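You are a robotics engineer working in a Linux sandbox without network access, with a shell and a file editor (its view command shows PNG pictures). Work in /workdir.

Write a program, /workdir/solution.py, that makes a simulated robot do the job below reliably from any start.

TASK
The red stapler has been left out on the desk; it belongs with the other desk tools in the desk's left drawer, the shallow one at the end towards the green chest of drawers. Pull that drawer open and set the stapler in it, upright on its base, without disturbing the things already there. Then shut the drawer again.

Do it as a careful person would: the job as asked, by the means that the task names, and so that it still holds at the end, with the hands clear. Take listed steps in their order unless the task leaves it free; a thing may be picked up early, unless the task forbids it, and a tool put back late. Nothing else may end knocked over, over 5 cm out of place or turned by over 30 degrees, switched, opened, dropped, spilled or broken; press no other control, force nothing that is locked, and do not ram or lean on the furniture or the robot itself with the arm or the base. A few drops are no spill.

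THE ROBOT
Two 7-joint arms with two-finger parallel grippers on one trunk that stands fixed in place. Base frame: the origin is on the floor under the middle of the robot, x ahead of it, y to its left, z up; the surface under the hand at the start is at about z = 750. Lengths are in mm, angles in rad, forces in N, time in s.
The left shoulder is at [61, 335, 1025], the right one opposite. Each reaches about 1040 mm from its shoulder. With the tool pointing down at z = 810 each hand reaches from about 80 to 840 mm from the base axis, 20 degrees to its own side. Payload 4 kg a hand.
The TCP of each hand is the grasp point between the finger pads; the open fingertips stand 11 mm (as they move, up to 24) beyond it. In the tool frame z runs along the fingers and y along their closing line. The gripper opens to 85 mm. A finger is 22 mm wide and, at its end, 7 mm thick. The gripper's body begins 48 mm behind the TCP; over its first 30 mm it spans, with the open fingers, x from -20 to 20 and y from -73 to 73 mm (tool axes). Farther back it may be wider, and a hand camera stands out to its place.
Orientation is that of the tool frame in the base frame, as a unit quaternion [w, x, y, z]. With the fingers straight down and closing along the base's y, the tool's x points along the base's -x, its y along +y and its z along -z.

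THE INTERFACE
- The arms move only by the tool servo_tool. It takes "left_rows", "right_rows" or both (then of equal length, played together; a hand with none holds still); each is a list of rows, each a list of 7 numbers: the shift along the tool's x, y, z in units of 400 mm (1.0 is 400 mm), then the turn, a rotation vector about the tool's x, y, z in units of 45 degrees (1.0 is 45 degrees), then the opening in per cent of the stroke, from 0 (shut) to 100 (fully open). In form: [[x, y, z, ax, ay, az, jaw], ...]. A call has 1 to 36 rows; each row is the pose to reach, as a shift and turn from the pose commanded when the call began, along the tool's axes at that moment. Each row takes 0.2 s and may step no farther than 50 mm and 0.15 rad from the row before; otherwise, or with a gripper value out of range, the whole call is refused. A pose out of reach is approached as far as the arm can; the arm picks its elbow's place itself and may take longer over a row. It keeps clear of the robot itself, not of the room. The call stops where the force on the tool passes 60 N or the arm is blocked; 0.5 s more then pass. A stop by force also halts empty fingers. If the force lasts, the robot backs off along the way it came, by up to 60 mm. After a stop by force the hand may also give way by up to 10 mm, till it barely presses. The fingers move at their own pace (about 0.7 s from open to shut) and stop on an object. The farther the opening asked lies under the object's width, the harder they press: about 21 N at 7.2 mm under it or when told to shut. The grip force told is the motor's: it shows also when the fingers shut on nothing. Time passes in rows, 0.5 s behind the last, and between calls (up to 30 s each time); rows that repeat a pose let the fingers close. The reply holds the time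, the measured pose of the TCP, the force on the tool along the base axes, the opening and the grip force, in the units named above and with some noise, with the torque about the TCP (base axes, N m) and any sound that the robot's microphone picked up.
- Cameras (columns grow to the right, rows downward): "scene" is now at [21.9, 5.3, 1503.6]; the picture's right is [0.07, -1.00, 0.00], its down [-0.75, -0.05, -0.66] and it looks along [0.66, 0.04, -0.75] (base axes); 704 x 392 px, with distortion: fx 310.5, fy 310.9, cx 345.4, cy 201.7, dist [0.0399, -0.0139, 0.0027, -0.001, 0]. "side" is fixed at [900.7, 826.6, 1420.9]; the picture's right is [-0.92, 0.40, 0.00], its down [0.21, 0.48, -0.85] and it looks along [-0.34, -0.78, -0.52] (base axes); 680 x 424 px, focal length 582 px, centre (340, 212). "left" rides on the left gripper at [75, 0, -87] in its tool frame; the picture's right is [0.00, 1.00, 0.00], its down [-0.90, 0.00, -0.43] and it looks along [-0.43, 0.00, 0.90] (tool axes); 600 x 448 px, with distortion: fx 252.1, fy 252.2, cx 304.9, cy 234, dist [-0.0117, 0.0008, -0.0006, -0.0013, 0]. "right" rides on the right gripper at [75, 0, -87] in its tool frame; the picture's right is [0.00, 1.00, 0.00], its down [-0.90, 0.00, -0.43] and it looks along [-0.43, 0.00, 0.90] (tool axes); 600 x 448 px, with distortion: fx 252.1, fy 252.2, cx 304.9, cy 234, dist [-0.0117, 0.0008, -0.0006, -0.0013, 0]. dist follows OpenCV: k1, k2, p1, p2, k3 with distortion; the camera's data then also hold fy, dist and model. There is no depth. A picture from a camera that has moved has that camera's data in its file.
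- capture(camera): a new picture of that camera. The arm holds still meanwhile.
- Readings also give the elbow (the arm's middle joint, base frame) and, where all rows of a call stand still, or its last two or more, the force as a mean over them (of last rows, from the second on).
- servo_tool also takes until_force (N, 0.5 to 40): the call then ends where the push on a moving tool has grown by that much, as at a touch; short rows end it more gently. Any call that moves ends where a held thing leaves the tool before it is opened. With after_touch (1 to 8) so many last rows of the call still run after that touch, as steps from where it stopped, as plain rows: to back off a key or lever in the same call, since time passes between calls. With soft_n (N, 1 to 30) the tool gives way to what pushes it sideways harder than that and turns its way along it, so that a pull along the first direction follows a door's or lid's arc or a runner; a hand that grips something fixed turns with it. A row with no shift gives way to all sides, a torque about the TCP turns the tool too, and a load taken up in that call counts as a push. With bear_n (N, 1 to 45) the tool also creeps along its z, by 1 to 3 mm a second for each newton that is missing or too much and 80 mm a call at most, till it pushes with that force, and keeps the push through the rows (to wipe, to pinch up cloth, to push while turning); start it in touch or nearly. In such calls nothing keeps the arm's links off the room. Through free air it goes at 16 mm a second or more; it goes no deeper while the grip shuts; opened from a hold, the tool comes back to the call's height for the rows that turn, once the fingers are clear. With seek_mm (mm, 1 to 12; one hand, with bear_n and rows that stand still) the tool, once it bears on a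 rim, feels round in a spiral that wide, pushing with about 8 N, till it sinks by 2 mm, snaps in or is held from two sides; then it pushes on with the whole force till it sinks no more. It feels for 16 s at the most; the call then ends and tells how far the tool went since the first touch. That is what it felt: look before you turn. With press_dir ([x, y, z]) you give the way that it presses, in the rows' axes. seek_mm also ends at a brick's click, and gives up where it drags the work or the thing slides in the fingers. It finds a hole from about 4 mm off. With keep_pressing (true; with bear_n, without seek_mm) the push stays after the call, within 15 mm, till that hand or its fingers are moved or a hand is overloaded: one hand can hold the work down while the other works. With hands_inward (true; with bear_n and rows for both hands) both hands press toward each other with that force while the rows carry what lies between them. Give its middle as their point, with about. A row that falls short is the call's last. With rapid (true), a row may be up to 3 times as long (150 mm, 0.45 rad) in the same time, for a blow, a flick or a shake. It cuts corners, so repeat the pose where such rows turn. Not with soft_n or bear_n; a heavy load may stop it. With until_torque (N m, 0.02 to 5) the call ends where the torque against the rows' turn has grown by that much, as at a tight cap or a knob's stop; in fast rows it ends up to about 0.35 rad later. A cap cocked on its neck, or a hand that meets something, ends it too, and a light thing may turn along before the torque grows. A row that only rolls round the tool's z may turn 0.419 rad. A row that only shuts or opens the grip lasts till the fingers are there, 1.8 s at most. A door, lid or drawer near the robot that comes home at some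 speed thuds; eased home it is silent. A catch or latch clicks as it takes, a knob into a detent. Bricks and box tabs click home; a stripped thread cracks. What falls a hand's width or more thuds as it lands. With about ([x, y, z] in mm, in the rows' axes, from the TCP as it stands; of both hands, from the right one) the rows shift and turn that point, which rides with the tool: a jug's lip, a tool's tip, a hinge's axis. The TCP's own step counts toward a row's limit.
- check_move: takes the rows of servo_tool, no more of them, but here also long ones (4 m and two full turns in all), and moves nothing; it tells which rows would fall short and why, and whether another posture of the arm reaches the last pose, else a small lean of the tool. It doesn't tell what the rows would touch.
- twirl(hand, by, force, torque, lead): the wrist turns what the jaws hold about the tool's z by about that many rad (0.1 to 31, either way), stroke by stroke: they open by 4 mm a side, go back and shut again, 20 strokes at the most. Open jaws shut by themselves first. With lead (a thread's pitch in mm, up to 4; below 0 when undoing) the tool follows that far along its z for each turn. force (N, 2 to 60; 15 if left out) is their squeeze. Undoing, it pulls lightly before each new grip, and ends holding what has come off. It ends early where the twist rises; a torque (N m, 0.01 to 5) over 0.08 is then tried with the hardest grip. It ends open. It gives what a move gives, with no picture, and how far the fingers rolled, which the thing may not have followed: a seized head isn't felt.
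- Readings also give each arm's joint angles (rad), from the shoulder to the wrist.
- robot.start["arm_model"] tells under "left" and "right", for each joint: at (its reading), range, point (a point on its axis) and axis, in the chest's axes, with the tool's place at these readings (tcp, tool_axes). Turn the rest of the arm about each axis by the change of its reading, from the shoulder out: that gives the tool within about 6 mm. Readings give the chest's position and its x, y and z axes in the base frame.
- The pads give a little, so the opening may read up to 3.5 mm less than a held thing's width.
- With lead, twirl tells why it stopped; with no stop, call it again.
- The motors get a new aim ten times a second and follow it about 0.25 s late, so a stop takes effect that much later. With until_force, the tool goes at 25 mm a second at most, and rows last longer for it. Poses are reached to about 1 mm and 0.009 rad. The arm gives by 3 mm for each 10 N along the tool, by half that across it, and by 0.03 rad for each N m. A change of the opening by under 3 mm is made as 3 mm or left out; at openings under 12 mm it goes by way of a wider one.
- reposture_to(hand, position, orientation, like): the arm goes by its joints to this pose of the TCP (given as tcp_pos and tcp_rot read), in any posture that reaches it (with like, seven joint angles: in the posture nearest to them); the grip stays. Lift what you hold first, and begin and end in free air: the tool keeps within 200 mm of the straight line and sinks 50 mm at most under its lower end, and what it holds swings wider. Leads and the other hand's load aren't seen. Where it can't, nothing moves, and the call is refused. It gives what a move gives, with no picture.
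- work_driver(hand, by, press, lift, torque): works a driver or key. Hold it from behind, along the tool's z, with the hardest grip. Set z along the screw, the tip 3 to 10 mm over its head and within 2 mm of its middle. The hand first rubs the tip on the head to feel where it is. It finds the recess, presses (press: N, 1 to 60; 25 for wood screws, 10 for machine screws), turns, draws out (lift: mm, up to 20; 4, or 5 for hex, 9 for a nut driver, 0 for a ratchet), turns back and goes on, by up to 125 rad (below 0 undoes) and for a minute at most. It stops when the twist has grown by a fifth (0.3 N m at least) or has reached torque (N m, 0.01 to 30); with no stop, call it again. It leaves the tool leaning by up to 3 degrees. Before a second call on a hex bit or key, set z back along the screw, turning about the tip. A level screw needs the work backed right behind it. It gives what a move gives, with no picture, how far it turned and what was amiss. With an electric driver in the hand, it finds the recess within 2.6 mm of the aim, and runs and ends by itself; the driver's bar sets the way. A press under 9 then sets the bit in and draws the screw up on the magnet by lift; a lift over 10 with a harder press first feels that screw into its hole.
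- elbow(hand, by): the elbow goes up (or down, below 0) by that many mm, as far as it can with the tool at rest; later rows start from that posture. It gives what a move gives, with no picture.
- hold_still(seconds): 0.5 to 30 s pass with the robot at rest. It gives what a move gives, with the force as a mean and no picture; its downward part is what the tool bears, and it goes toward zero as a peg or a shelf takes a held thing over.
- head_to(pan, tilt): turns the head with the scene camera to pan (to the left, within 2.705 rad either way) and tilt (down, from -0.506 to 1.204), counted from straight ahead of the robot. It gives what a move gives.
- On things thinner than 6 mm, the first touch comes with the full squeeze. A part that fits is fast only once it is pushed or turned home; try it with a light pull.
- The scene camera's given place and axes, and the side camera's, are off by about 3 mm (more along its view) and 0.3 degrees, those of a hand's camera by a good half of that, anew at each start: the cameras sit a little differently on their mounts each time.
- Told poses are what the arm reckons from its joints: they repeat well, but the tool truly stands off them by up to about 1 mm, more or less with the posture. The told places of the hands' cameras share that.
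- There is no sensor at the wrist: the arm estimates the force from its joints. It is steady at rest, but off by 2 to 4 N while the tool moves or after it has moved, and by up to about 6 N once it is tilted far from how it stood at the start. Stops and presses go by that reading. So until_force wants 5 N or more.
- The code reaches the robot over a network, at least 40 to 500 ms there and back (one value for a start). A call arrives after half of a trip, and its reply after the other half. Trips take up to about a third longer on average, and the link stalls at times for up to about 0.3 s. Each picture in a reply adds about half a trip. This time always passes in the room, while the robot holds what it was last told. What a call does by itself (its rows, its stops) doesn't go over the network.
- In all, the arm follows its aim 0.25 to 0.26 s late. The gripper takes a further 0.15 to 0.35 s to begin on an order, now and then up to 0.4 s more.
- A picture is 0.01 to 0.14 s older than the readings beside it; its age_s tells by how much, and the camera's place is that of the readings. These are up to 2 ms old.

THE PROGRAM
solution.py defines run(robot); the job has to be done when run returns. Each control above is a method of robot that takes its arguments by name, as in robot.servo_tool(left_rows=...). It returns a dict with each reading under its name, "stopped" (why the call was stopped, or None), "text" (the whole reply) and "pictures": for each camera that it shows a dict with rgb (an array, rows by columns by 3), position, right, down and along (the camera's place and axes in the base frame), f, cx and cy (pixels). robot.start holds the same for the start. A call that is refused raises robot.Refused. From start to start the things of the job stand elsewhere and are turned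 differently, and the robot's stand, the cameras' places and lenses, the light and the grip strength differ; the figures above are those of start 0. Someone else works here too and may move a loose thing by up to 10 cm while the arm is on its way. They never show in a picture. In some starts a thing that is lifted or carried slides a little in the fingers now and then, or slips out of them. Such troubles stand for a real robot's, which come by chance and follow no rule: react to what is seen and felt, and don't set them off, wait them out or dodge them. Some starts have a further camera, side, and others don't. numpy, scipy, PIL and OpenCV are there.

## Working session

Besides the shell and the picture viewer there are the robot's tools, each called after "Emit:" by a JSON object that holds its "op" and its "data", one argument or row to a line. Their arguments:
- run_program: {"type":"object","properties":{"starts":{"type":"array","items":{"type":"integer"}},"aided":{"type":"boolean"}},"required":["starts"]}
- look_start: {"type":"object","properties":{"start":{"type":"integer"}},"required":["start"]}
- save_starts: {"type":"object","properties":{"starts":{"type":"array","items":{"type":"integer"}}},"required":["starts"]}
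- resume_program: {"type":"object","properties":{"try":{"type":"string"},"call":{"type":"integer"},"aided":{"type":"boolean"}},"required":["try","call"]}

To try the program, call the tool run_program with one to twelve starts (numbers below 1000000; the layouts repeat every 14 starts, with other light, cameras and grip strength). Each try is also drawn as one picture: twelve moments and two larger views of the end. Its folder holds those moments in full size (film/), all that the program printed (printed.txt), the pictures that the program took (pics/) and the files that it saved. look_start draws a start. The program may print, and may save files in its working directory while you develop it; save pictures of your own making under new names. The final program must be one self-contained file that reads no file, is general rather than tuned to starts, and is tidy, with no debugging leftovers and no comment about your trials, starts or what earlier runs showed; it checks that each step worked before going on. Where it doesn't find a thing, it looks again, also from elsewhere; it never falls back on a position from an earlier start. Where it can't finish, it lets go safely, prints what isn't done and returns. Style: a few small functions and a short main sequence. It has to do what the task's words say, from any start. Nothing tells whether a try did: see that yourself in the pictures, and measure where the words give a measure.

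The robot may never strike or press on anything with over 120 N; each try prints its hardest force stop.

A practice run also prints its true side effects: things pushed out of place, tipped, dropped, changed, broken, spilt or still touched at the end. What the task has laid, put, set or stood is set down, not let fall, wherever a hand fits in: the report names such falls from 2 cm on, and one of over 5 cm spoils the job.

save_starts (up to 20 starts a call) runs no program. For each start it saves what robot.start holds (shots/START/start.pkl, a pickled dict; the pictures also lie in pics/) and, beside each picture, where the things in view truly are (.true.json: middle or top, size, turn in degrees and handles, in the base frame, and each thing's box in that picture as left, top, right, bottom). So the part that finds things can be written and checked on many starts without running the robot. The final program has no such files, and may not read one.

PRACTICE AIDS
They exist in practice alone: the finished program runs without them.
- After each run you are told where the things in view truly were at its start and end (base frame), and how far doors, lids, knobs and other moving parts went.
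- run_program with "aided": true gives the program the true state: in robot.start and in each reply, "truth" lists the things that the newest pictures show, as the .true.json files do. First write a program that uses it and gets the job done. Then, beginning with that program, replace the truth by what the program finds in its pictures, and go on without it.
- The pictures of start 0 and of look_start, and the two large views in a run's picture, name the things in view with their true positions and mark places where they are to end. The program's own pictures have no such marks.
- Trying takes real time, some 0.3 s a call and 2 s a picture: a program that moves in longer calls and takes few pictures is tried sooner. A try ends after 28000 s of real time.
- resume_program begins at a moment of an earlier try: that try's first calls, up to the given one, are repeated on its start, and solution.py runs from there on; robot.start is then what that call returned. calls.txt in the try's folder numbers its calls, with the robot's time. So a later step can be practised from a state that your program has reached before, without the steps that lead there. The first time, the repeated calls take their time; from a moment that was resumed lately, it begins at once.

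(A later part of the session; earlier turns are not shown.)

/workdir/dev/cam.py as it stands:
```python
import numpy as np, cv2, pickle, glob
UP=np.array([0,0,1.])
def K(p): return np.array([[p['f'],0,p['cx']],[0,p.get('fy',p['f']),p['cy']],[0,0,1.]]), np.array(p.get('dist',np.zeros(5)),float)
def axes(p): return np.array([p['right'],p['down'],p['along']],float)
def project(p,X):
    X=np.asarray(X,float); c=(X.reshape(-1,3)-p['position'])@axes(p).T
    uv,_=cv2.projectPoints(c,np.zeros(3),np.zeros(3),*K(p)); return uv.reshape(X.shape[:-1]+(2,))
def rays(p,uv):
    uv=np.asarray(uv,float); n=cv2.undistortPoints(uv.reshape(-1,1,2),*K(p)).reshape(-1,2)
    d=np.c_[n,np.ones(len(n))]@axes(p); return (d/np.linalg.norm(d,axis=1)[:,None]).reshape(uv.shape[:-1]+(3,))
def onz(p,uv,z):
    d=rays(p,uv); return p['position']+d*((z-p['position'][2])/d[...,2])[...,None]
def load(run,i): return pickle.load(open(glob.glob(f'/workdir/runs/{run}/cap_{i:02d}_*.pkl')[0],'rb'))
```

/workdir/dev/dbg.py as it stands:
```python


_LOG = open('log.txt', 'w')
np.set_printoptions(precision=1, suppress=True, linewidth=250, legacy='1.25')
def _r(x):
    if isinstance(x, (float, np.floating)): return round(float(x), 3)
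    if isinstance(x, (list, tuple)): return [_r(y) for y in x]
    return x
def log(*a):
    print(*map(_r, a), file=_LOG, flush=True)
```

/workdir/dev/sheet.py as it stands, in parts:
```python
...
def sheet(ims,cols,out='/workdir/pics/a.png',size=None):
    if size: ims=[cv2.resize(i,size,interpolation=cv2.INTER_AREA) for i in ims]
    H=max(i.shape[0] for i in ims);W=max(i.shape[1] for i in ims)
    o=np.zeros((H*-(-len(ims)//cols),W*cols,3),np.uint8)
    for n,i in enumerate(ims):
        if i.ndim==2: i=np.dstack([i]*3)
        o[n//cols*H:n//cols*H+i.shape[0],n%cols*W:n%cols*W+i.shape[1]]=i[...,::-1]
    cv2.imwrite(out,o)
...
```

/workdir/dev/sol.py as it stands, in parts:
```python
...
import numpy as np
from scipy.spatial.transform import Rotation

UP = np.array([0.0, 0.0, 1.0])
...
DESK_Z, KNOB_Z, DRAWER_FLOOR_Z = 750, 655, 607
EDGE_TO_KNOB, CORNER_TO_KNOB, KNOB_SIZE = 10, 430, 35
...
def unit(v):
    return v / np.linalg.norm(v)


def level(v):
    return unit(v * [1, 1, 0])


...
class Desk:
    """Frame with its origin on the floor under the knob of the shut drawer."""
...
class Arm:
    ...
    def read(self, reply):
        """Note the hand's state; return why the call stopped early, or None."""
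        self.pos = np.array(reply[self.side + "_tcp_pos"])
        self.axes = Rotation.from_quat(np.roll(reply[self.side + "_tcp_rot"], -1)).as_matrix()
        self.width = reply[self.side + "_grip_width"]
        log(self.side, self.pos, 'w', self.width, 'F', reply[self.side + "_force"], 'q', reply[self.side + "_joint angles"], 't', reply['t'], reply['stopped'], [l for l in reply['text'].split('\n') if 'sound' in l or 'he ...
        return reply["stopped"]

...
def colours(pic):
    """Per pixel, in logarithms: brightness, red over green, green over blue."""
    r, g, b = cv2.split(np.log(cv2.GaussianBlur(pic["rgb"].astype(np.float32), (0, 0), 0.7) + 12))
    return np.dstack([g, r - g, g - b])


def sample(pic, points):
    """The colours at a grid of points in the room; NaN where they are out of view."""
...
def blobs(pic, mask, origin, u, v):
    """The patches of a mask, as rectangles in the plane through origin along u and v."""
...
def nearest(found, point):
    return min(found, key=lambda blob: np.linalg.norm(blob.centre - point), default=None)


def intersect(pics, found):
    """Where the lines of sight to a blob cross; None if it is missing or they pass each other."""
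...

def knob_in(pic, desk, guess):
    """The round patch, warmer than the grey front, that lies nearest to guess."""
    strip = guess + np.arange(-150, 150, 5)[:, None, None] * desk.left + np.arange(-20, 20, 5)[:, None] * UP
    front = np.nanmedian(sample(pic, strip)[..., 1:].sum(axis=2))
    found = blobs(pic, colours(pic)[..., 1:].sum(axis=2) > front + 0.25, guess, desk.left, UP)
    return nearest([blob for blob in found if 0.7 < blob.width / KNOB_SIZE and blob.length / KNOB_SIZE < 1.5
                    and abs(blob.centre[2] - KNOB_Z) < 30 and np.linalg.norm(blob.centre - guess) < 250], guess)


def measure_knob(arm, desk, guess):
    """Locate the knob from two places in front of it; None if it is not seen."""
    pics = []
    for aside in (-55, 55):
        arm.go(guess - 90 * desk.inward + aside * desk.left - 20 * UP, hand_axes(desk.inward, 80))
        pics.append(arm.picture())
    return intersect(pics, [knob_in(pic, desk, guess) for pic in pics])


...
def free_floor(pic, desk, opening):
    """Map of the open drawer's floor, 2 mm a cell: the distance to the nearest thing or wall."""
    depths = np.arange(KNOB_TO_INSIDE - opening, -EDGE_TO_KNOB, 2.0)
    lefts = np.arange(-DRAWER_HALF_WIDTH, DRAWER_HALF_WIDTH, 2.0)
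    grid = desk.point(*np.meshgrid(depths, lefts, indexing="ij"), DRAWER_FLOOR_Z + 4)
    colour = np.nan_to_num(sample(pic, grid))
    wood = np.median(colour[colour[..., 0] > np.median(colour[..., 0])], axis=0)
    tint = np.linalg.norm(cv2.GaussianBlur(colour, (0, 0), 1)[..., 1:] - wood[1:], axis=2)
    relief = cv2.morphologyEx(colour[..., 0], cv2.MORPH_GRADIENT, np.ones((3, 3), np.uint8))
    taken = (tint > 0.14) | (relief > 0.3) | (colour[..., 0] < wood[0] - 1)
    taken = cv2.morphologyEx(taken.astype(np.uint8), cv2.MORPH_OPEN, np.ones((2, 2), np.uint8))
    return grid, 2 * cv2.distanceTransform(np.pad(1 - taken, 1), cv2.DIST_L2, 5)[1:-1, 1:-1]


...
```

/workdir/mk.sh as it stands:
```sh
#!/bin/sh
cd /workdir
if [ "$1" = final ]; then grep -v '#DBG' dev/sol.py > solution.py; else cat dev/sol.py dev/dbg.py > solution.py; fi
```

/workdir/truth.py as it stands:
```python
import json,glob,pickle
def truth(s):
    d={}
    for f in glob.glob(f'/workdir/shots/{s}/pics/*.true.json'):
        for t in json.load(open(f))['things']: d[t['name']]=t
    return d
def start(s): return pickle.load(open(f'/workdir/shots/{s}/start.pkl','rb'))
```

```bash
cd /workdir; d=$(ls -d runs/* | tail -1); echo $d; cut -c1-220 $d/log.txt
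```

```text
runs/006_start3
left [528.2 126.2 967. ] w 85.1 F [0.0, 0.0, 0.0] q [0.084, 0.609, -0.567, 1.37, 0.332, 1.257, 2.471] t 0.0 None []
right [ 513.6 -354.1 1063.7] w 85.1 F [0.0, 0.0, 0.0] q [0.653, 0.517, 1.187, 1.403, -0.476, 1.531, -2.639] t 0.0 None []
left [ 399.7  469.8 1049.7] w 85.1 F [1.1, -2.0, 0.7] q [-0.611, 0.164, -0.262, 1.674, 0.049, 1.311, 0.339] t 7.0 None []
right [ 399.7 -470.4 1049.9] w 85.1 F [1.3, -1.1, -0.8] q [-0.618, 0.166, -0.262, 1.672, 0.044, 1.311, 0.346] t 16.4 None []
desk [805.9 -97.1 655. ] -44.888
left [664.4  44.2 714.4] w 85.1 F [1.0, 0.5, 0.6] q [0.428, 1.396, 0.316, 1.822, 0.464, -1.501, -0.253] t 30.0 None []
left [664.3  44.  715.5] w 85.1 F [-0.3, -1.0, 1.4] q [0.428, 1.395, 0.316, 1.824, 0.464, -1.501, -0.253] t 30.9 None []
left [703.4 -72.3 627.9] w 85.1 F [-0.6, -0.1, 1.1] q [0.538, 1.658, 0.201, 1.344, 0.271, -1.316, -0.234] t 32.9 None []
left [783.5   8.  626.7] w 85.1 F [-0.3, -0.7, 0.8] q [0.361, 1.698, 0.288, 1.136, 0.445, -1.239, -0.394] t 34.6 None []
intersect [805.4 -93.2 649.6] [0.603, 0.603] [[34.628, 29.1], [34.009, 25.673]]
left [783.  -71.  650.4] w 60.4 F [0.1, -0.8, 0.0] q [0.48, 1.646, 0.244, 1.121, 0.347, -1.107, -0.365] t 36.3 None []
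left [800.6 -88.1 651.7] w 60.4 F [-1.0, 1.0, 2.4] q [0.48, 1.676, 0.243, 1.004, 0.363, -1.037, -0.394] t 38.1 None []
left [802.2 -85.5 651.3] w 35.3 F [1.0, 2.2, 0.7] q [0.48, 1.674, 0.244, 1.007, 0.354, -1.033, -0.386] t 39.8 None []
left [762.2 -45.6 651.8] w 35.3 F [8.1, 0.3, 1.1] q [0.469, 1.625, 0.258, 1.243, 0.347, -1.218, -0.337] t 42.9 None []
left [586.3 130.5 657.7] w 35.3 F [10.7, 0.3, 4.3] q [0.454, 1.232, 0.452, 2.032, 0.724, -1.115, -0.365] t 53.8 None []
left [586.3 130.5 657.6] w 60.7 F [1.1, -1.7, 1.2] q [0.454, 1.23, 0.45, 2.032, 0.724, -1.112, -0.365] t 55.7 None []
left [565.2 142.2 654.3] w 60.7 F [1.1, -0.5, 2.3] q [0.435, 1.243, 0.452, 2.089, 0.724, -1.166, -0.309] t 56.7 None []
left [570.  142.6 819.5] w 60.7 F [0.4, -1.4, 1.6] q [0.824, 0.857, 0.888, 1.663, 2.182, -0.948, -1.918] t 59.3 None []
left [673.3  38.3 951. ] w 60.7 F [1.7, -0.9, 0.5] q [0.799, 0.883, 0.948, 1.11, 2.229, -1.239, -2.281] t 61.2 None []
spots [[36.0, [-142.098, -203.0]], [26.0, [-70.098, -151.0]]]
left [ 399.8  470.  1049.8] w 60.7 F [-0.1, 0.0, 0.0] q [-0.641, 0.168, -0.291, 1.672, 0.047, 1.311, 0.344] t 71.1 None []
right [ 648.3 -368.7 1006.5] w 85.1 F [1.4, -0.5, 0.2] q [-0.227, 0.499, -0.257, 1.396, 0.169, 0.951, -0.119] t 75.3 None []
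right [ 637.3 -452.  1007.3] w 85.1 F [1.9, 0.0, -0.2] q [-0.354, 0.494, -0.218, 1.396, 0.124, 0.946, -0.077] t 76.8 None []
intersect [ 693.9 -416.   794.7] [0.388, 0.388] [[142.592, 36.318], [139.474, 35.693]]
cover [array([ 693.9, -416. ,  794.7]), array([-0.6,  0.8,  0. ]), 138.744, 35.506] 128.666
grasp right [array([ 0.6, -0.8, -0. ]), 0, 0]
right [ 693.  -417.   859.9] w 75.2 F [-0.2, 0.7, 0.3] q [-0.147, 0.951, -0.03, 0.942, 0.033, 1.251, -0.782] t 79.2 None []
still [array([-0.6, -1.2,  0. ]), 0.999, 135.1, 37.179]
right [ 694.2 -416.   789.3] w 75.2 F [0.5, 0.0, 0.8] q [-0.15, 1.028, -0.03, 1.019, 0.026, 1.093, -0.775] t 83.0 None []
still [array([-0.3, -2.8,  0. ]), 1.0, 132.256, 39.051]
right [ 693.8 -416.4  789.8] w 35.6 F [-0.1, -0.2, -0.2] q [-0.152, 1.026, -0.031, 1.021, 0.028, 1.093, -0.77] t 85.2 None []
right [ 694.5 -415.6  814.9] w 35.6 F [0.3, -0.3, -2.7] q [-0.148, 0.997, -0.03, 1.0, 0.026, 1.143, -0.77] t 86.7 None []
still [array([ 0.9, -1.9,  0. ]), 0.999, 131.595, 39.533]
right [ 704.4 -278.9  815.4] w 35.3 F [0.6, -1.3, -1.2] q [0.063, 1.014, -0.035, 0.956, 0.028, 1.171, -0.874] t 89.0 None []
right [ 561.4 -137.6  815.2] w 35.3 F [-1.1, -1.8, -1.4] q [0.335, 0.778, -0.054, 1.485, 0.056, 0.88, -1.196] t 91.9 None []
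right [ 561.6 -135.4  671.4] w 35.3 F [0.7, -1.5, -1.6] q [0.346, 1.033, -0.033, 1.513, 0.045, 0.595, -1.185] t 94.2 None []
right [ 561.4 -136.5  646.8] w 35.3 F [0.2, -0.1, -0.3] q [0.349, 1.08, -0.028, 1.506, 0.044, 0.555, -1.183] t 97.2 stopped in row 10 (right hand): the force on the tool changed by as much as was asked; the commanded pos
right [ 561.6 -136.5  646.9] w 56.4 F [0.5, -0.5, 0.4] q [0.347, 1.08, -0.028, 1.504, 0.044, 0.555, -1.182] t 98.9 None []
right [ 560.2 -136.7  696. ] w 56.4 F [0.0, -1.0, 0.3] q [0.347, 0.983, -0.028, 1.527, 0.035, 0.632, -1.176] t 100.0 None []
right [ 561.5 -136.6  696.5] w 56.4 F [-0.1, 0.0, -0.1] q [0.347, 0.983, -0.03, 1.522, 0.035, 0.637, -1.176] t 101.1 None []
right [ 561.3 -136.6  859.6] w 56.4 F [-0.9, 0.1, -1.6] q [0.351, 0.714, -0.024, 1.443, 0.017, 0.983, -1.162] t 102.8 None []
right [ 502.5 -115.6  864.6] w 56.4 F [1.2, -0.9, -0.7] q [0.206, 0.506, -0.33, 1.95, 0.398, 0.424, -0.351] t 105.7 None []
right [ 533.9 -192.9  864.3] w 56.4 F [1.5, -0.2, -1.8] q [0.056, 0.504, -0.302, 1.946, 0.358, 0.419, -0.304] t 107.2 None []
intersect [ 561.3 -135.2  651.5] [0.216, 0.216] [[142.875, 35.54], [139.98, 35.558]]
cover [array([ 561.3, -135.2,  651.5]), array([-0.7,  0.7,  0. ]), 139.31, 35.387] 134.447
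right [ 399.7 -470.7 1050.6] w 56.4 F [-0.4, 0.1, -0.9] q [-0.585, 0.161, -0.222, 1.674, 0.037, 1.309, 0.358] t 111.0 None []
left [569.4 142.8 819.9] w 60.7 F [-1.8, -0.2, 0.3] q [0.049, 0.749, -0.415, 1.642, 0.344, 0.658, 0.185] t 115.0 None []
left [565.2 144.3 654.3] w 60.7 F [-0.7, 0.9, 0.5] q [-0.195, 1.239, -0.358, 2.068, 0.445, -0.693, 0.524] t 117.9 None []
left [583.7 127.6 654.2] w 60.7 F [-0.8, 0.7, 0.8] q [-0.154, 1.241, -0.368, 2.012, 0.412, -0.665, 0.508] t 119.6 None []
left [585.8 130.4 654.6] w 35.3 F [1.8, 1.1, 1.9] q [-0.155, 1.239, -0.365, 2.012, 0.41, -0.667, 0.508] t 121.8 None []
left [757.7 -42.4 649.3] w 35.3 F [-0.6, 7.5, 1.4] q [-0.014, 1.73, -0.588, 1.234, 0.81, -0.855, 0.298] t 132.3 None []
left [795.7 -80.8 649.2] w 35.3 F [-0.2, 11.0, 0.9] q [0.084, 1.766, -0.613, 1.016, 0.834, -0.745, 0.192] t 135.2 None []
left [803.4 -88.3 649. ] w 35.3 F [-1.8, -1.7, 0.5] q [0.105, 1.78, -0.616, 0.965, 0.843, -0.731, 0.166] t 138.3 stopped in row 12 (left hand): the force on the tool changed by as much as was asked; the commanded pose no
left [803.4 -88.3 649. ] w 60.7 F [-1.4, -0.4, 0.7] q [0.105, 1.78, -0.616, 0.965, 0.843, -0.731, 0.166] t 140.0 None []
left [789.2 -74.4 648.6] w 60.7 F [-0.5, 0.0, 2.0] q [0.068, 1.765, -0.606, 1.054, 0.82, -0.778, 0.215] t 140.8 None []
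left [703.1 -67.5 630.5] w 60.7 F [-0.6, -0.1, 1.1] q [0.035, 1.77, -0.581, 1.34, 0.714, -0.988, 0.429] t 142.1 None []
left [780.5   8.5 628.8] w 60.7 F [-1.9, 1.1, 2.7] q [-0.072, 1.765, -0.52, 1.134, 0.972, -0.859, 0.12] t 143.9 None []
intersect [804.4 -94.  650.4] [0.239, 0.239] [[33.777, 28.129], [33.624, 24.863]]
opening 0.114
```

```bash
cd /workdir/dev; cat >> cam.py <<'E'
import json,os
def pics(run,cam=''):
    out=[]
    for f in sorted(glob.glob(f'/workdir/runs/{run}/pics/*{cam}.json')):
        if 'true' in f or os.path.basename(f).startswith('000'): continue
        p={k:(np.array(v) if isinstance(v,list) else v) for k,v in json.load(open(f)).items()}
        p['rgb']=np.ascontiguousarray(cv2.imread(f[:-4]+'png')[...,::-1]); p['name']=os.path.basename(f)[:-5]; out.append(p)
    return out
E
cat > show.py <<'E'
import sys; from cam import *; from sheet import sheet
ps=pics(sys.argv[1]); 
if len(sys.argv)>2: ps=eval('ps'+sys.argv[2]) if sys.argv[2][0]=='[' else [p for p in ps if p['name'][:3] in sys.argv[2:]]
for p in ps: cv2.putText(p['rgb'],p['name'],(5,25),0,.8,(0,255,0),2)
sheet([p['rgb'] for p in ps],4 if len(ps)>6 else 3,size=(450,336) if len(ps)>6 else (600,448))
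E
python3 show.py 006_start3 '[2:]'
```

```text
(no output)
```

View /workdir/pics/a.png

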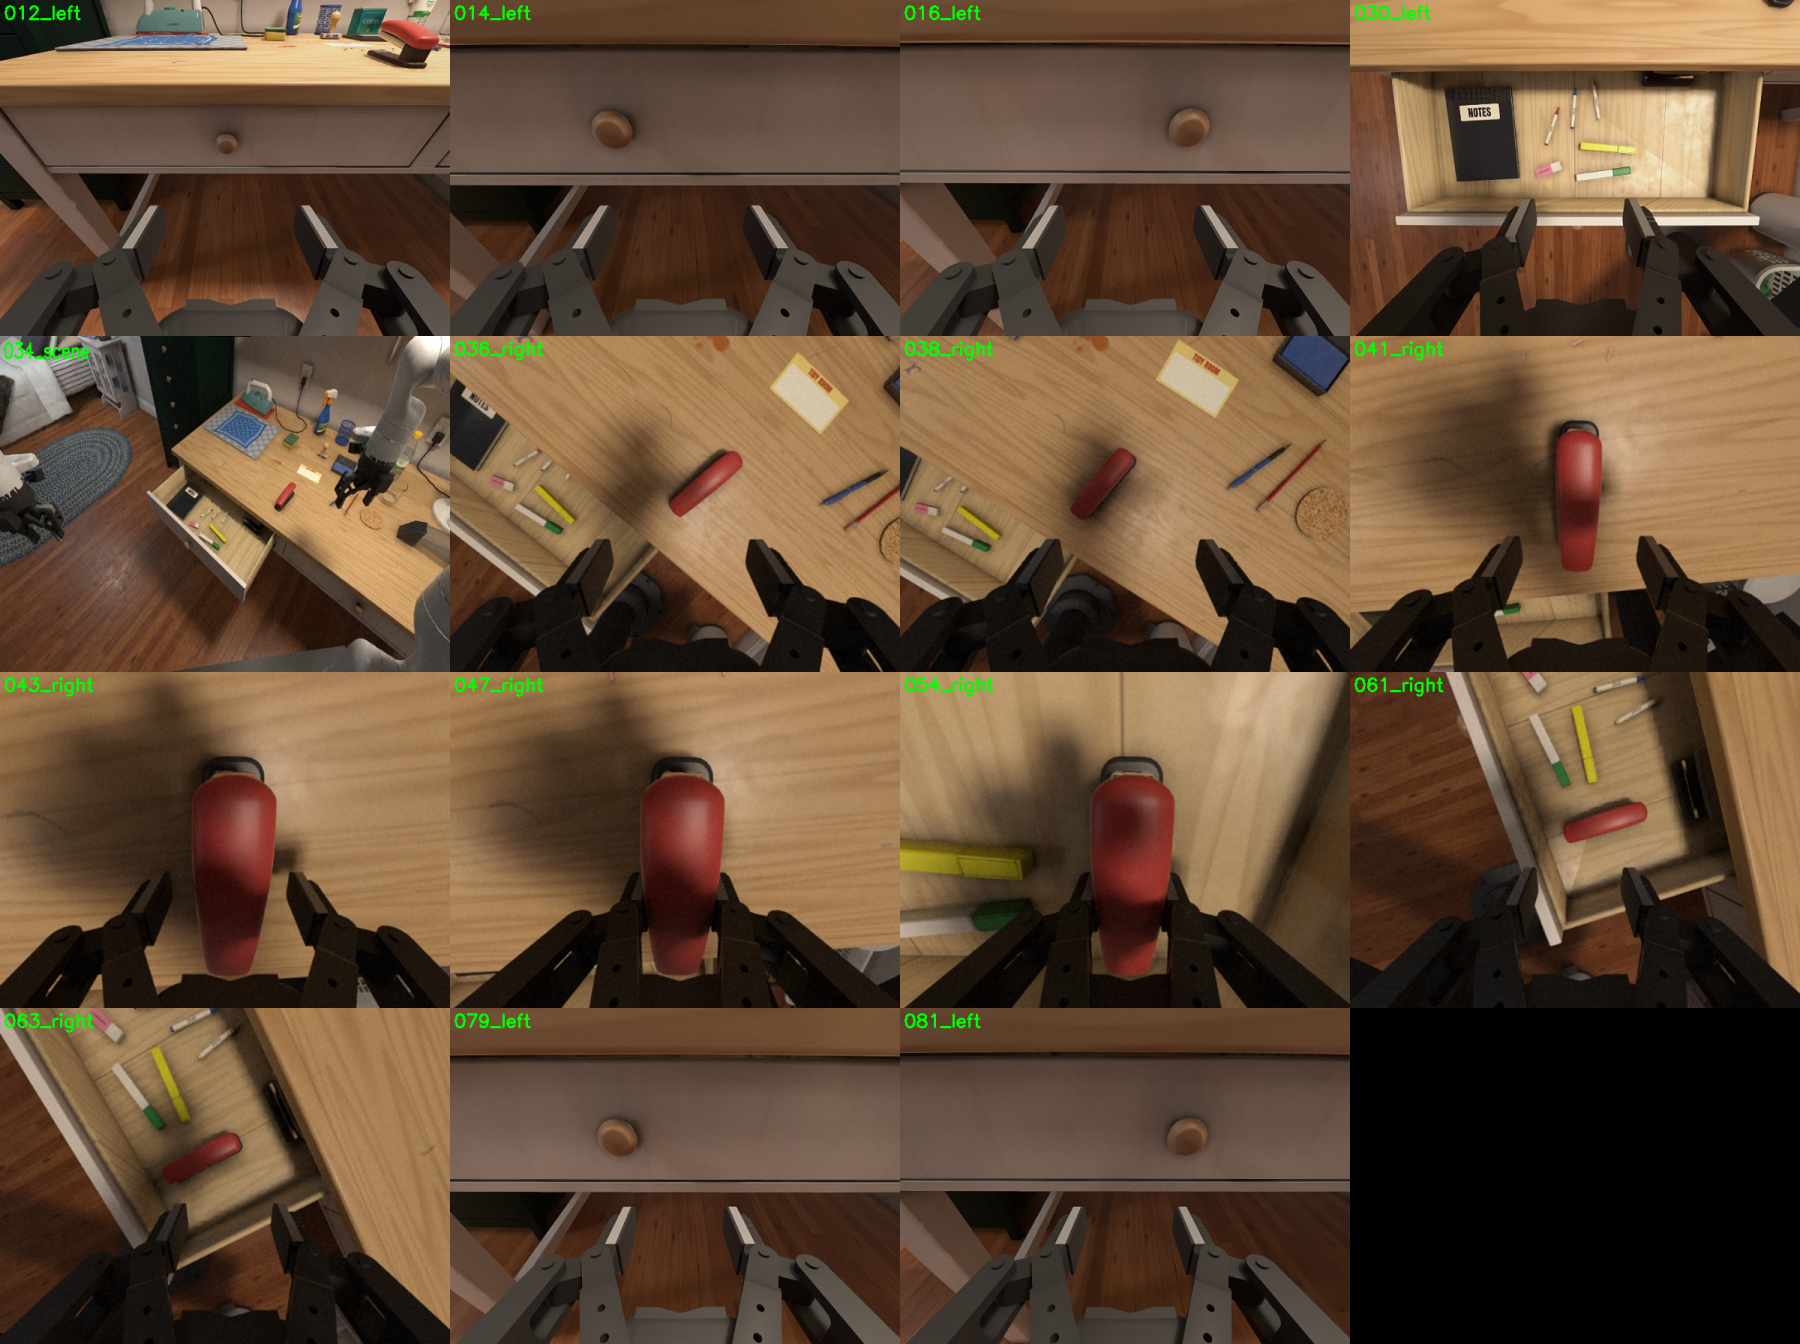

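```bash
cd /workdir/dev; cat > t3.py <<'E'
import sys; sys.path.insert(0,'..')
from truth import *; import sol; from sol import *; import cam; from sheet import sheet
ims=[]
ps=cam.pics('006_start3')
for s,p in [(3,ps[2]),(3,ps[3]),(3,ps[-1]),(1,cam.load('004_start1',4)['pic']),(12,cam.load('004_start12',4)['pic'])]:
    k=np.array(truth(s)['desk left drawer']['handles'][0]); u,v=cam.project(p,k).astype(int); c=colours(p)[v-45:v+45,u-45:u+45]
    w=c[...,1:].sum(2); w=w-np.median(w); y=c[...,2]-np.median(c[...,2])
    f=lambda a:cv2.resize(a,None,fx=3,fy=3,interpolation=0)
    g=lambda w:cv2.applyColorMap(np.clip(np.floor(w/.05)*25+25,0,255).astype(np.uint8),cv2.COLORMAP_JET)[...,::-1]
    ims+=[f(np.hstack([p['rgb'][v-45:v+45,u-45:u+45],g(w),g(y*1.5)]))]
T=Desk(np.array([809,-91,655.]),unit(np.array([1,-1,0.])))
grid,room=free_floor(ps[5],T,305)
uv=cam.project(ps[5],grid).astype(np.float32); im=cv2.remap(ps[5]['rgb'],uv,None,1); im[room==0]//=np.array([1,3,1],np.uint8)
ims.append(cv2.resize(im,None,fx=2.4,fy=2.2))
sheet(ims,2)
E
python3 t3.py
```

```text
(no output)
```

View /workdir/pics/a.png

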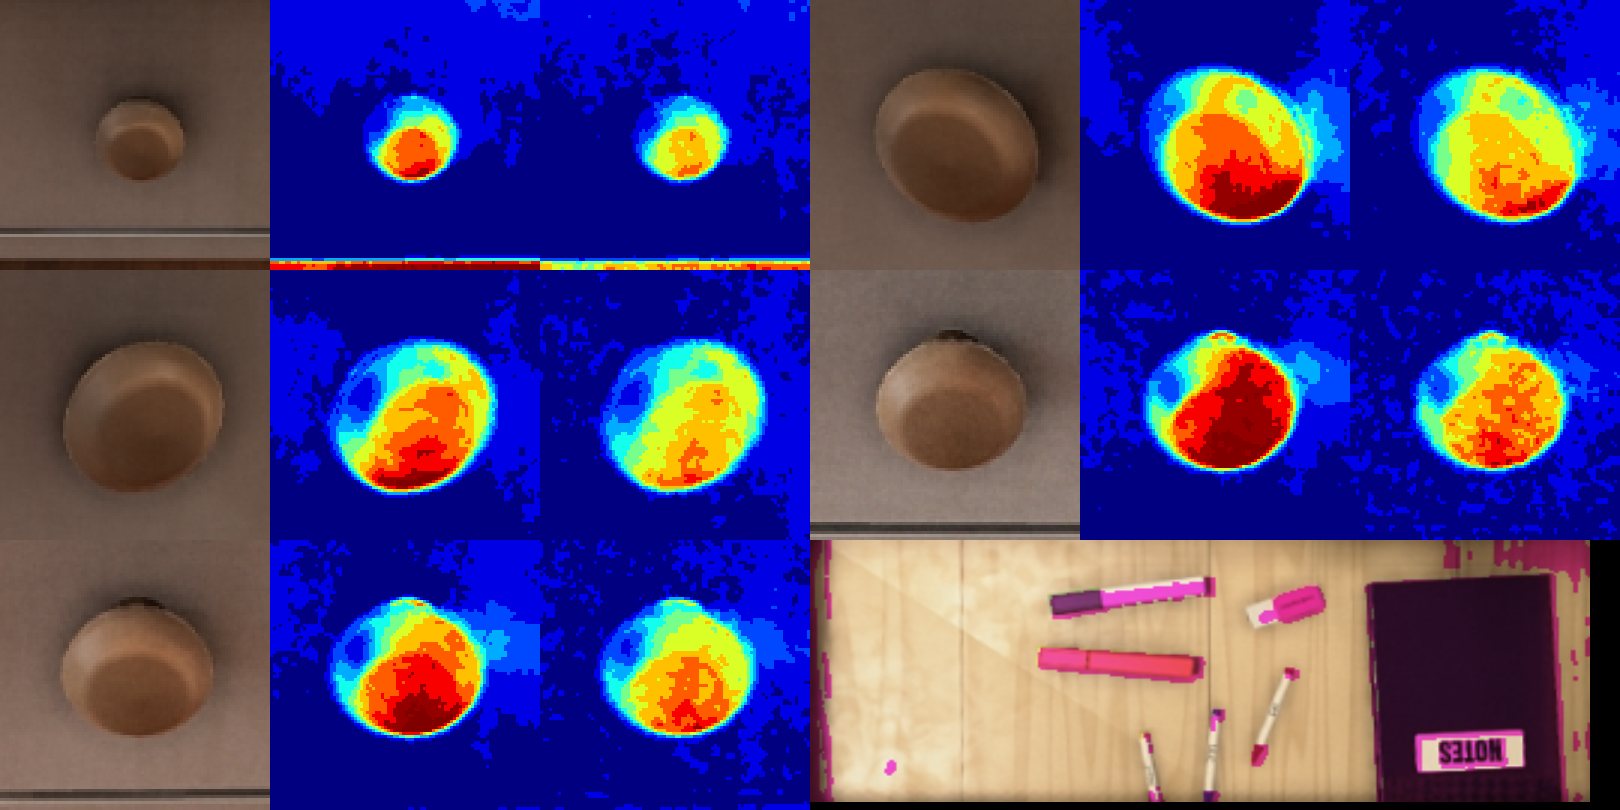

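```bash
cd /workdir/dev; python3 - <<'E'
s=open('sol.py').read()
a=s.index('def knob_in'); b=s.index('def measure_knob')
s=s[:a]+'''def centre_on_rim(pic, blob):
    """Shift a knob's patch, which a highlight may have cut into, to the middle of its outline."""
    sight = unit(blob.centre - pic["position"])
    u = level(np.cross(UP, sight))
    a, b = np.meshgrid(*[np.arange(-30, 30.1, 0.5)] * 2)
    grid = blob.centre + a[..., None] * u + b[..., None] * np.cross(sight, u)
    colour = cv2.GaussianBlur(np.nan_to_num(sample(pic, grid)), (0, 0), 1)
    edges = np.linalg.norm(np.gradient(colour, axis=(0, 1)), axis=(0, 3)) ** 0.5
    rim = np.exp(-(np.hypot(a, b) - KNOB_SIZE / 2 + 0.5) ** 2)[20:-20, 20:-20]
    fit = cv2.matchTemplate(np.float32(edges), np.float32(rim), cv2.TM_CCORR)
    return blob._replace(centre=grid[40:-40, 40:-40].reshape(-1, 3)[fit.argmax()])


def knob_in(pic, desk, guess):
    """The round patch, warmer than the grey front, that lies nearest to guess."""
    strip = guess + np.arange(-150, 150, 5)[:, None, None] * desk.left + np.arange(-20, 20, 5)[:, None] * UP
    front = np.nanmedian(sample(pic, strip)[..., 1:].sum(axis=2))
    found = blobs(pic, colours(pic)[..., 1:].sum(axis=2) > front + 0.2, guess, desk.left, UP)
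    blob = nearest([blob for blob in found if 0.5 < blob.width / KNOB_SIZE and blob.length / KNOB_SIZE < 1.5
                    and abs(blob.centre[2] - KNOB_Z) < 25 and np.linalg.norm(blob.centre - guess) < 250], guess)
    return blob and centre_on_rim(pic, blob)


'''+s[b:]
s=s.replace('''    tint = np.linalg.norm(cv2.GaussianBlur(colour, (0, 0), 1)[..., 1:] - wood[1:], axis=2)
    relief = cv2.morphologyEx(colour[..., 0], cv2.MORPH_GRADIENT, np.ones((3, 3), np.uint8))
    taken = (tint > 0.14) | (relief > 0.3) | (colour[..., 0] < wood[0] - 1)
''','''    tint = cv2.GaussianBlur(colour, (0, 0), 0.8)[..., 1:]
    around = median_filter(tint, (15, 15, 1))
    taken = ((np.linalg.norm(tint - around, axis=2) > 0.07) | (np.linalg.norm(tint - wood[1:], axis=2) > 0.22)
             | (colour[..., 0] < wood[0] - 1))
''').replace('from scipy.spatial','from scipy.ndimage import median_filter\nfrom scipy.spatial')
open('sol.py','w').write(s)
E
cat > t4.py <<'E'
import sys; sys.path.insert(0,'..')
from truth import *; import sol; from sol import *; import cam; from sheet import sheet
sol.log=print; np.set_printoptions(precision=1,suppress=True)
ps=cam.pics('006_start3')
T=Desk(np.array([809,-91,655.]),unit(np.array([1,-1,0.])))
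for pp in (ps[3:5],ps[-2:]): intersect(pp,[knob_in(p,T,T.knob) for p in pp])
print(knob_in(ps[2],T,T.knob))
E
python3 t4.py; ../mk.sh
```

```text
intersect [809.9 -93.7 651.4] [np.float64(0.16042812935546863), np.float64(0.16042812935563694)] [(34.967960357666016, 29.593671798706055), (34.489830017089844, 27.382617950439453)]
intersect [809.2 -94.7 651.8] [np.float64(0.24943661524887037), np.float64(0.24943661524874702)] [(34.65047073364258, 29.304670333862305), (34.421653747558594, 28.368350982666016)]
Blob(centre=array([809.1, -93.1, 652.3]), axis=array([-0.4, -0.4,  0.8]), length=33.456329345703125, width=26.052785873413086)
```

Emit:
{"op": "run_program", "data": {
  "starts": [0,1,2,4,5,6,7,8,9,10,11,12]
}}

```text
start 0: the program ran to its end; ended at 134 s after 64 calls; force stops 0; side effects: none; picture: runs/007_start0/film.png
truly, at the start (base frame, mm): desk left drawer middle [893.0, -175.0, 633.0], slid to 0.0 (shut 0.0, open 380.0); stapler middle [788.0, -326.0, 766.0], turned -144.0 degrees; stapler arm middle [787.0, -327.0, 791.0], turned to -0.0 degrees (shut 0.0, open 9.0); pen middle [598.0, -633.0, 755.0], turned -65.0 degrees; index card middle [771.0, -544.0, 750.0], its own corners [[785.0, -472.0, 750.0], [700.0, -566.0, 750.0], [756.0, -617.0, 750.0], [841.0, -523.0, 750.0]], 100% lying open; pencil middle [569.0, -689.0, 754.0], turned -53.0 degrees
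truly, at the end (base frame, mm): desk left drawer middle [893.0, -175.0, 633.0], slid to 0.0 (shut 0.0, open 380.0); stapler middle [799.0, -295.0, 623.0], turned -135.0 degrees; stapler arm middle [798.0, -296.0, 648.0], turned to -0.0 degrees (shut 0.0, open 9.0); pen middle [598.0, -633.0, 755.0], turned -65.0 degrees; pencil middle [569.0, -689.0, 754.0], turned -53.0 degrees; coaster middle [488.0, -742.0, 753.0], turned -135.0 degrees
truly, parts that move: desk left drawer slides from 0 (shut) to 380 (open) mm: 0 at the start, 0 to 309.9 on the way, 0 at the end; stapler arm turns from 0 (shut) to 9 (open) degrees: -0 at the start, -0 to -0 on the way, -0 at the end; notebook cover turns from 0 (shut) to 175 (open) degrees: -0 at the start, -0 to -0 on the way, -0 at the end; hole punch lever turns from 0 (shut) to 16 (open) degrees: -0 at the start, -0 to -0 on the way, -0 at the end
The stapler stands in the drawer, and the drawer is shut.

start 1: the program ran to its end; ended at 129 s after 64 calls; force stops 0; side effects: none; picture: runs/007_start1/film.png
truly, at the start (base frame, mm): desk left drawer middle [964.0, -246.0, 633.0], slid to 0.0 (shut 0.0, open 380.0); stapler middle [784.0, -199.0, 766.0], turned -148.0 degrees; stapler arm middle [783.0, -199.0, 791.0], turned to -0.0 degrees (shut 0.0, open 9.0)
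truly, at the end (base frame, mm): desk left drawer middle [964.0, -246.0, 633.0], slid to 0.0 (shut 0.0, open 380.0); stapler middle [869.0, -363.0, 623.0], turned -135.0 degrees; stapler arm middle [868.0, -364.0, 648.0], turned to -0.0 degrees (shut 0.0, open 9.0)
truly, parts that move: desk left drawer slides from 0 (shut) to 380 (open) mm: 0 at the start, 0 to 306.7 on the way, 0 at the end; stapler arm turns from 0 (shut) to 9 (open) degrees: -0 at the start, -0 to 0.2 on the way, -0 at the end; notebook cover turns from 0 (shut) to 175 (open) degrees: -0 at the start, -0 to -0 on the way, -0 at the end; hole punch lever turns from 0 (shut) to 16 (open) degrees: -0 at the start, -0 to -0 on the way, -0 at the end
The stapler stands in the drawer, and the drawer is shut.

start 2: the program ran to its end; ended at 151 s after 67 calls; force stops 1, the hardest at 60 N; side effects: stapler was let fall 3 cm into its place; picture: runs/007_start2/film.png
truly, at the start (base frame, mm): desk left drawer middle [928.0, -210.0, 633.0], slid to 0.0 (shut 0.0, open 380.0); stapler middle [806.0, -147.0, 766.0], turned -48.0 degrees; stapler arm middle [807.0, -148.0, 791.0], turned to -0.0 degrees (shut 0.0, open 9.0); pen middle [640.0, -626.0, 755.0], turned -65.0 degrees; index card middle [806.0, -580.0, 750.0], its own corners [[820.0, -507.0, 750.0], [735.0, -601.0, 750.0], [792.0, -652.0, 750.0], [877.0, -558.0, 750.0]], 100% lying open
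truly, at the end (base frame, mm): desk left drawer middle [928.0, -210.0, 633.0], slid to 0.0 (shut 0.0, open 380.0); stapler middle [835.0, -319.0, 623.0], turned 46.0 degrees; stapler arm middle [836.0, -318.0, 648.0], turned to -0.0 degrees (shut 0.0, open 9.0); pen middle [640.0, -626.0, 755.0], turned -65.0 degrees; pencil middle [612.0, -682.0, 754.0], turned -53.0 degrees; coaster middle [523.0, -778.0, 753.0], turned -135.0 degrees
truly, parts that move: desk left drawer slides from 0 (shut) to 380 (open) mm: 0 at the start, 0 to 305.2 on the way, 0 at the end; stapler arm turns from 0 (shut) to 9 (open) degrees: -0 at the start, -0 to -0 on the way, -0 at the end; notebook cover turns from 0 (shut) to 175 (open) degrees: -0 at the start, -0 to -0 on the way, -0 at the end; hole punch lever turns from 0 (shut) to 16 (open) degrees: -0 at the start, -0 to -0 on the way, -0 at the end
The stapler stands in the drawer, and the drawer is shut.

start 4: the program ran to its end; ended at 200 s after 92 calls; force stops 0; side effects: none; picture: runs/007_start4/film.png
truly, at the start (base frame, mm): desk left drawer middle [964.0, -175.0, 633.0], slid to 0.0 (shut 0.0, open 380.0); stapler middle [922.0, -8.0, 766.0], turned -176.0 degrees
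truly, at the end (base frame, mm): desk left drawer middle [964.0, -175.0, 633.0], slid to 0.0 (shut 0.0, open 380.0); stapler middle [872.0, -295.0, 623.0], turned -136.0 degrees; stapler arm middle [871.0, -296.0, 648.0], turned to -0.0 degrees (shut 0.0, open 9.0); pen middle [673.0, -628.0, 755.0], turned -65.0 degrees; coaster middle [559.0, -742.0, 753.0], turned -135.0 degrees; pencil middle [645.0, -684.0, 754.0], turned -53.0 degrees
truly, parts that move: desk left drawer slides from 0 (shut) to 380 (open) mm: 0 at the start, 0 to 312.2 on the way, 0 at the end; stapler arm turns from 0 (shut) to 9 (open) degrees: -0 at the start, -0 to 0.1 on the way, -0 at the end; notebook cover turns from 0 (shut) to 175 (open) degrees: -0 at the start, -0 to -0 on the way, -0 at the end; hole punch lever turns from 0 (shut) to 16 (open) degrees: -0 at the start, -0 to -0 on the way, -0 at the end
The stapler stands in the drawer, and the drawer is shut.

start 5: the program ran to its end; ended at 153 s after 64 calls; force stops 0; side effects: none; picture: runs/007_start5/film.png
truly, at the start (base frame, mm): desk left drawer middle [964.0, -246.0, 633.0], slid to 0.0 (shut 0.0, open 380.0); stapler middle [693.0, -328.0, 766.0], turned -165.0 degrees; stapler arm middle [692.0, -328.0, 791.0], turned to -0.0 degrees (shut 0.0, open 9.0); pen middle [708.0, -664.0, 755.0], turned -65.0 degrees
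truly, at the end (base frame, mm): desk left drawer middle [964.0, -246.0, 633.0], slid to 0.0 (shut 0.0, open 380.0); stapler middle [766.0, -396.0, 623.0], turned 135.0 degrees; stapler arm middle [765.0, -395.0, 648.0], turned to -0.0 degrees (shut 0.0, open 9.0)
truly, parts that move: desk left drawer slides from 0 (shut) to 380 (open) mm: 0 at the start, 0 to 305.6 on the way, 0 at the end; stapler arm turns from 0 (shut) to 9 (open) degrees: -0 at the start, -0 to -0 on the way, -0 at the end; notebook cover turns from 0 (shut) to 175 (open) degrees: -0 at the start, -0 to -0 on the way, -0 at the end; hole punch lever turns from 0 (shut) to 16 (open) degrees: -0 at the start, -0 to -0 on the way, -0 at the end
The stapler stands in the drawer, and the drawer is shut.

start 6: the program ran to its end; ended at 161 s after 84 calls; force stops 0; side effects: none; picture: runs/007_start6/film.png
truly, at the start (base frame, mm): desk left drawer middle [928.0, -210.0, 633.0], slid to 0.0 (shut 0.0, open 380.0); stapler middle [724.0, -423.0, 766.0], turned 38.0 degrees; stapler arm middle [725.0, -422.0, 791.0], turned to -0.0 degrees (shut 0.0, open 9.0); pen middle [644.0, -657.0, 755.0], turned -65.0 degrees; pencil middle [615.0, -714.0, 754.0], turned -53.0 degrees; index card middle [806.0, -580.0, 750.0], its own corners [[820.0, -507.0, 750.0], [735.0, -601.0, 750.0], [792.0, -652.0, 750.0], [877.0, -558.0, 750.0]], 100% lying open; coaster middle [523.0, -778.0, 753.0], turned -135.0 degrees
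truly, at the end (base frame, mm): desk left drawer middle [928.0, -210.0, 633.0], slid to 0.0 (shut 0.0, open 380.0); stapler middle [729.0, -353.0, 623.0], turned -45.0 degrees; stapler arm middle [730.0, -354.0, 648.0], turned to -0.0 degrees (shut 0.0, open 9.0); pen middle [644.0, -657.0, 755.0], turned -65.0 degrees; pencil middle [615.0, -714.0, 754.0], turned -53.0 degrees; coaster middle [523.0, -778.0, 753.0], turned -135.0 degrees
truly, parts that move: desk left drawer slides from 0 (shut) to 380 (open) mm: 0 at the start, 0 to 308 on the way, 0 at the end; stapler arm turns from 0 (shut) to 9 (open) degrees: -0 at the start, -0 to -0 on the way, -0 at the end; notebook cover turns from 0 (shut) to 175 (open) degrees: -0 at the start, -0 to -0 on the way, -0 at the end; hole punch lever turns from 0 (shut) to 16 (open) degrees: -0 at the start, -0 to -0 on the way, -0 at the end; desk right drawer slides from 0 (shut) to 380 (open) mm: 0 at the start, 0 to 0 on the way, 0 at the end
The stapler stands in the drawer, and the drawer is shut.

start 7: the program ran to its end; ended at 137 s after 64 calls; force stops 0; side effects: none; picture: runs/007_start7/film.png
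truly, at the start (base frame, mm): desk left drawer middle [964.0, -246.0, 633.0], slid to 0.0 (shut 0.0, open 380.0); stapler middle [748.0, -175.0, 766.0], turned 44.0 degrees; stapler arm middle [749.0, -174.0, 791.0], turned to -0.0 degrees (shut 0.0, open 9.0)
truly, at the end (base frame, mm): desk left drawer middle [964.0, -246.0, 633.0], slid to 0.0 (shut 0.0, open 380.0); stapler middle [872.0, -368.0, 623.0], turned 45.0 degrees; stapler arm middle [873.0, -367.0, 648.0], turned to -0.0 degrees (shut 0.0, open 9.0)
truly, parts that move: desk left drawer slides from 0 (shut) to 380 (open) mm: 0 at the start, 0 to 311.4 on the way, 0 at the end; stapler arm turns from 0 (shut) to 9 (open) degrees: -0 at the start, -0 to -0 on the way, -0 at the end; notebook cover turns from 0 (shut) to 175 (open) degrees: -0 at the start, -0 to -0 on the way, -0 at the end; hole punch lever turns from 0 (shut) to 16 (open) degrees: -0 at the start, -0 to -0 on the way, -0 at the end
The stapler stands in the drawer, and the drawer is shut.

start 8: the program ran to its end; ended at 175 s after 92 calls; force stops 0; side effects: none; picture: runs/007_start8/film.png
truly, at the start (base frame, mm): desk left drawer middle [964.0, -246.0, 633.0], slid to 0.0 (shut 0.0, open 380.0); stapler middle [837.0, -358.0, 766.0], turned -112.0 degrees; stapler arm middle [837.0, -359.0, 791.0], turned to -0.0 degrees (shut 0.0, open 9.0)
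truly, at the end (base frame, mm): desk left drawer middle [964.0, -246.0, 633.0], slid to 0.0 (shut 0.0, open 380.0); stapler middle [777.0, -406.0, 623.0], turned 135.0 degrees; stapler arm middle [776.0, -405.0, 648.0], turned to -0.0 degrees (shut 0.0, open 9.0); pen middle [674.0, -660.0, 755.0], turned -65.0 degrees
truly, parts that move: desk left drawer slides from 0 (shut) to 380 (open) mm: 0 at the start, 0 to 307.8 on the way, 0 at the end; stapler arm turns from 0 (shut) to 9 (open) degrees: -0 at the start, -0 to 1.3 on the way, -0 at the end; notebook cover turns from 0 (shut) to 175 (open) degrees: -0 at the start, -0 to -0 on the way, -0 at the end; hole punch lever turns from 0 (shut) to 16 (open) degrees: -0 at the start, -0 to -0 on the way, -0 at the end
The stapler stands in the drawer, and the drawer is shut.

start 9: the program ran to its end; ended at 143 s after 64 calls; force stops 0; side effects: none; picture: runs/007_start9/film.png
truly, at the start (base frame, mm): desk left drawer middle [964.0, -246.0, 633.0], slid to 0.0 (shut 0.0, open 380.0); stapler middle [638.0, -423.0, 766.0], turned -138.0 degrees; stapler arm middle [637.0, -424.0, 791.0], turned to -0.0 degrees (shut 0.0, open 9.0)
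truly, at the end (base frame, mm): desk left drawer middle [964.0, -246.0, 633.0], slid to 0.0 (shut 0.0, open 380.0); stapler middle [766.0, -392.0, 623.0], turned 135.0 degrees; stapler arm middle [765.0, -391.0, 648.0], turned to -0.0 degrees (shut 0.0, open 9.0)
truly, parts that move: desk left drawer slides from 0 (shut) to 380 (open) mm: 0 at the start, 0 to 308.5 on the way, 0 at the end; stapler arm turns from 0 (shut) to 9 (open) degrees: -0 at the start, -0 to -0 on the way, -0 at the end; notebook cover turns from 0 (shut) to 175 (open) degrees: -0 at the start, -0 to -0 on the way, -0 at the end; hole punch lever turns from 0 (shut) to 16 (open) degrees: -0 at the start, -0 to -0 on the way, -0 at the end
The stapler stands in the drawer, and the drawer is shut.

start 10: the program ran to its end; ended at 137 s after 64 calls; force stops 0; side effects: none; picture: runs/007_start10/film.png
truly, at the start (base frame, mm): desk left drawer middle [928.0, -140.0, 633.0], slid to 0.0 (shut 0.0, open 380.0); stapler middle [798.0, -44.0, 766.0], turned -145.0 degrees; stapler arm middle [797.0, -45.0, 791.0], turned to -0.0 degrees (shut 0.0, open 9.0)
truly, at the end (base frame, mm): desk left drawer middle [928.0, -140.0, 633.0], slid to 0.0 (shut 0.0, open 380.0); stapler middle [689.0, -248.0, 623.0], turned 139.0 degrees; stapler arm middle [688.0, -247.0, 648.0], turned to -0.0 degrees (shut 0.0, open 9.0); pen middle [627.0, -603.0, 755.0], turned -65.0 degrees; coaster middle [523.0, -707.0, 753.0], turned -135.0 degrees; pencil middle [599.0, -660.0, 754.0], turned -53.0 degrees
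truly, parts that move: desk left drawer slides from 0 (shut) to 380 (open) mm: 0 at the start, 0 to 319.3 on the way, 0 at the end; stapler arm turns from 0 (shut) to 9 (open) degrees: -0 at the start, -0 to 8 on the way, -0 at the end; notebook cover turns from 0 (shut) to 175 (open) degrees: -0 at the start, -0 to -0 on the way, -0 at the end; hole punch lever turns from 0 (shut) to 16 (open) degrees: -0 at the start, -0 to -0 on the way, -0 at the end
The stapler stands in the drawer, and the drawer is shut.

start 11: the program ran to its end; ended at 138 s after 64 calls; force stops 0; side effects: none; picture: runs/007_start11/film.png
truly, at the start (base frame, mm): desk left drawer middle [964.0, -246.0, 633.0], slid to 0.0 (shut 0.0, open 380.0); stapler middle [767.0, -240.0, 766.0], turned 109.0 degrees; stapler arm middle [766.0, -239.0, 791.0], turned to -0.0 degrees (shut 0.0, open 9.0); pen middle [717.0, -655.0, 755.0], turned -65.0 degrees
truly, at the end (base frame, mm): desk left drawer middle [964.0, -246.0, 633.0], slid to 0.0 (shut 0.0, open 380.0); stapler middle [763.0, -394.0, 623.0], turned 134.0 degrees; stapler arm middle [762.0, -393.0, 648.0], turned to -0.0 degrees (shut 0.0, open 9.0)
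truly, parts that move: desk left drawer slides from 0 (shut) to 380 (open) mm: 0 at the start, 0 to 306.8 on the way, 0 at the end; stapler arm turns from 0 (shut) to 9 (open) degrees: -0 at the start, -0 to -0 on the way, -0 at the end; notebook cover turns from 0 (shut) to 175 (open) degrees: -0 at the start, -0 to -0 on the way, -0 at the end; hole punch lever turns from 0 (shut) to 16 (open) degrees: -0 at the start, -0 to -0 on the way, -0 at the end
The stapler stands in the drawer, and the drawer is shut.

start 12: the program ran to its end; ended at 128 s after 64 calls; force stops 0; side effects: none; picture: runs/007_start12/film.png
truly, at the start (base frame, mm): desk left drawer middle [955.0, 157.0, 633.0], slid to 0.0 (shut 0.0, open 380.0); stapler middle [830.0, -215.0, 766.0], turned -11.0 degrees
truly, at the end (base frame, mm): desk left drawer middle [955.0, 157.0, 633.0], slid to 0.0 (shut 0.0, open 380.0); stapler middle [919.0, -88.0, 623.0], turned 0.0 degrees; stapler arm middle [920.0, -88.0, 648.0], turned to -0.0 degrees (shut 0.0, open 9.0)
truly, parts that move: desk left drawer slides from 0 (shut) to 380 (open) mm: 0 at the start, 0 to 306.7 on the way, 0 at the end; stapler arm turns from 0 (shut) to 9 (open) degrees: -0 at the start, -0 to -0 on the way, -0 at the end; notebook cover turns from 0 (shut) to 175 (open) degrees: -0 at the start, -0 to -0 on the way, -0 at the end; hole punch lever turns from 0 (shut) to 16 (open) degrees: -0 at the start, -0 to -0 on the way, -0 at the end; desk right drawer slides from 0 (shut) to 380 (open) mm: 0 at the start, 0 to 0 on the way, 0 at the end
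The stapler stands in the drawer, and the drawer is shut.
```

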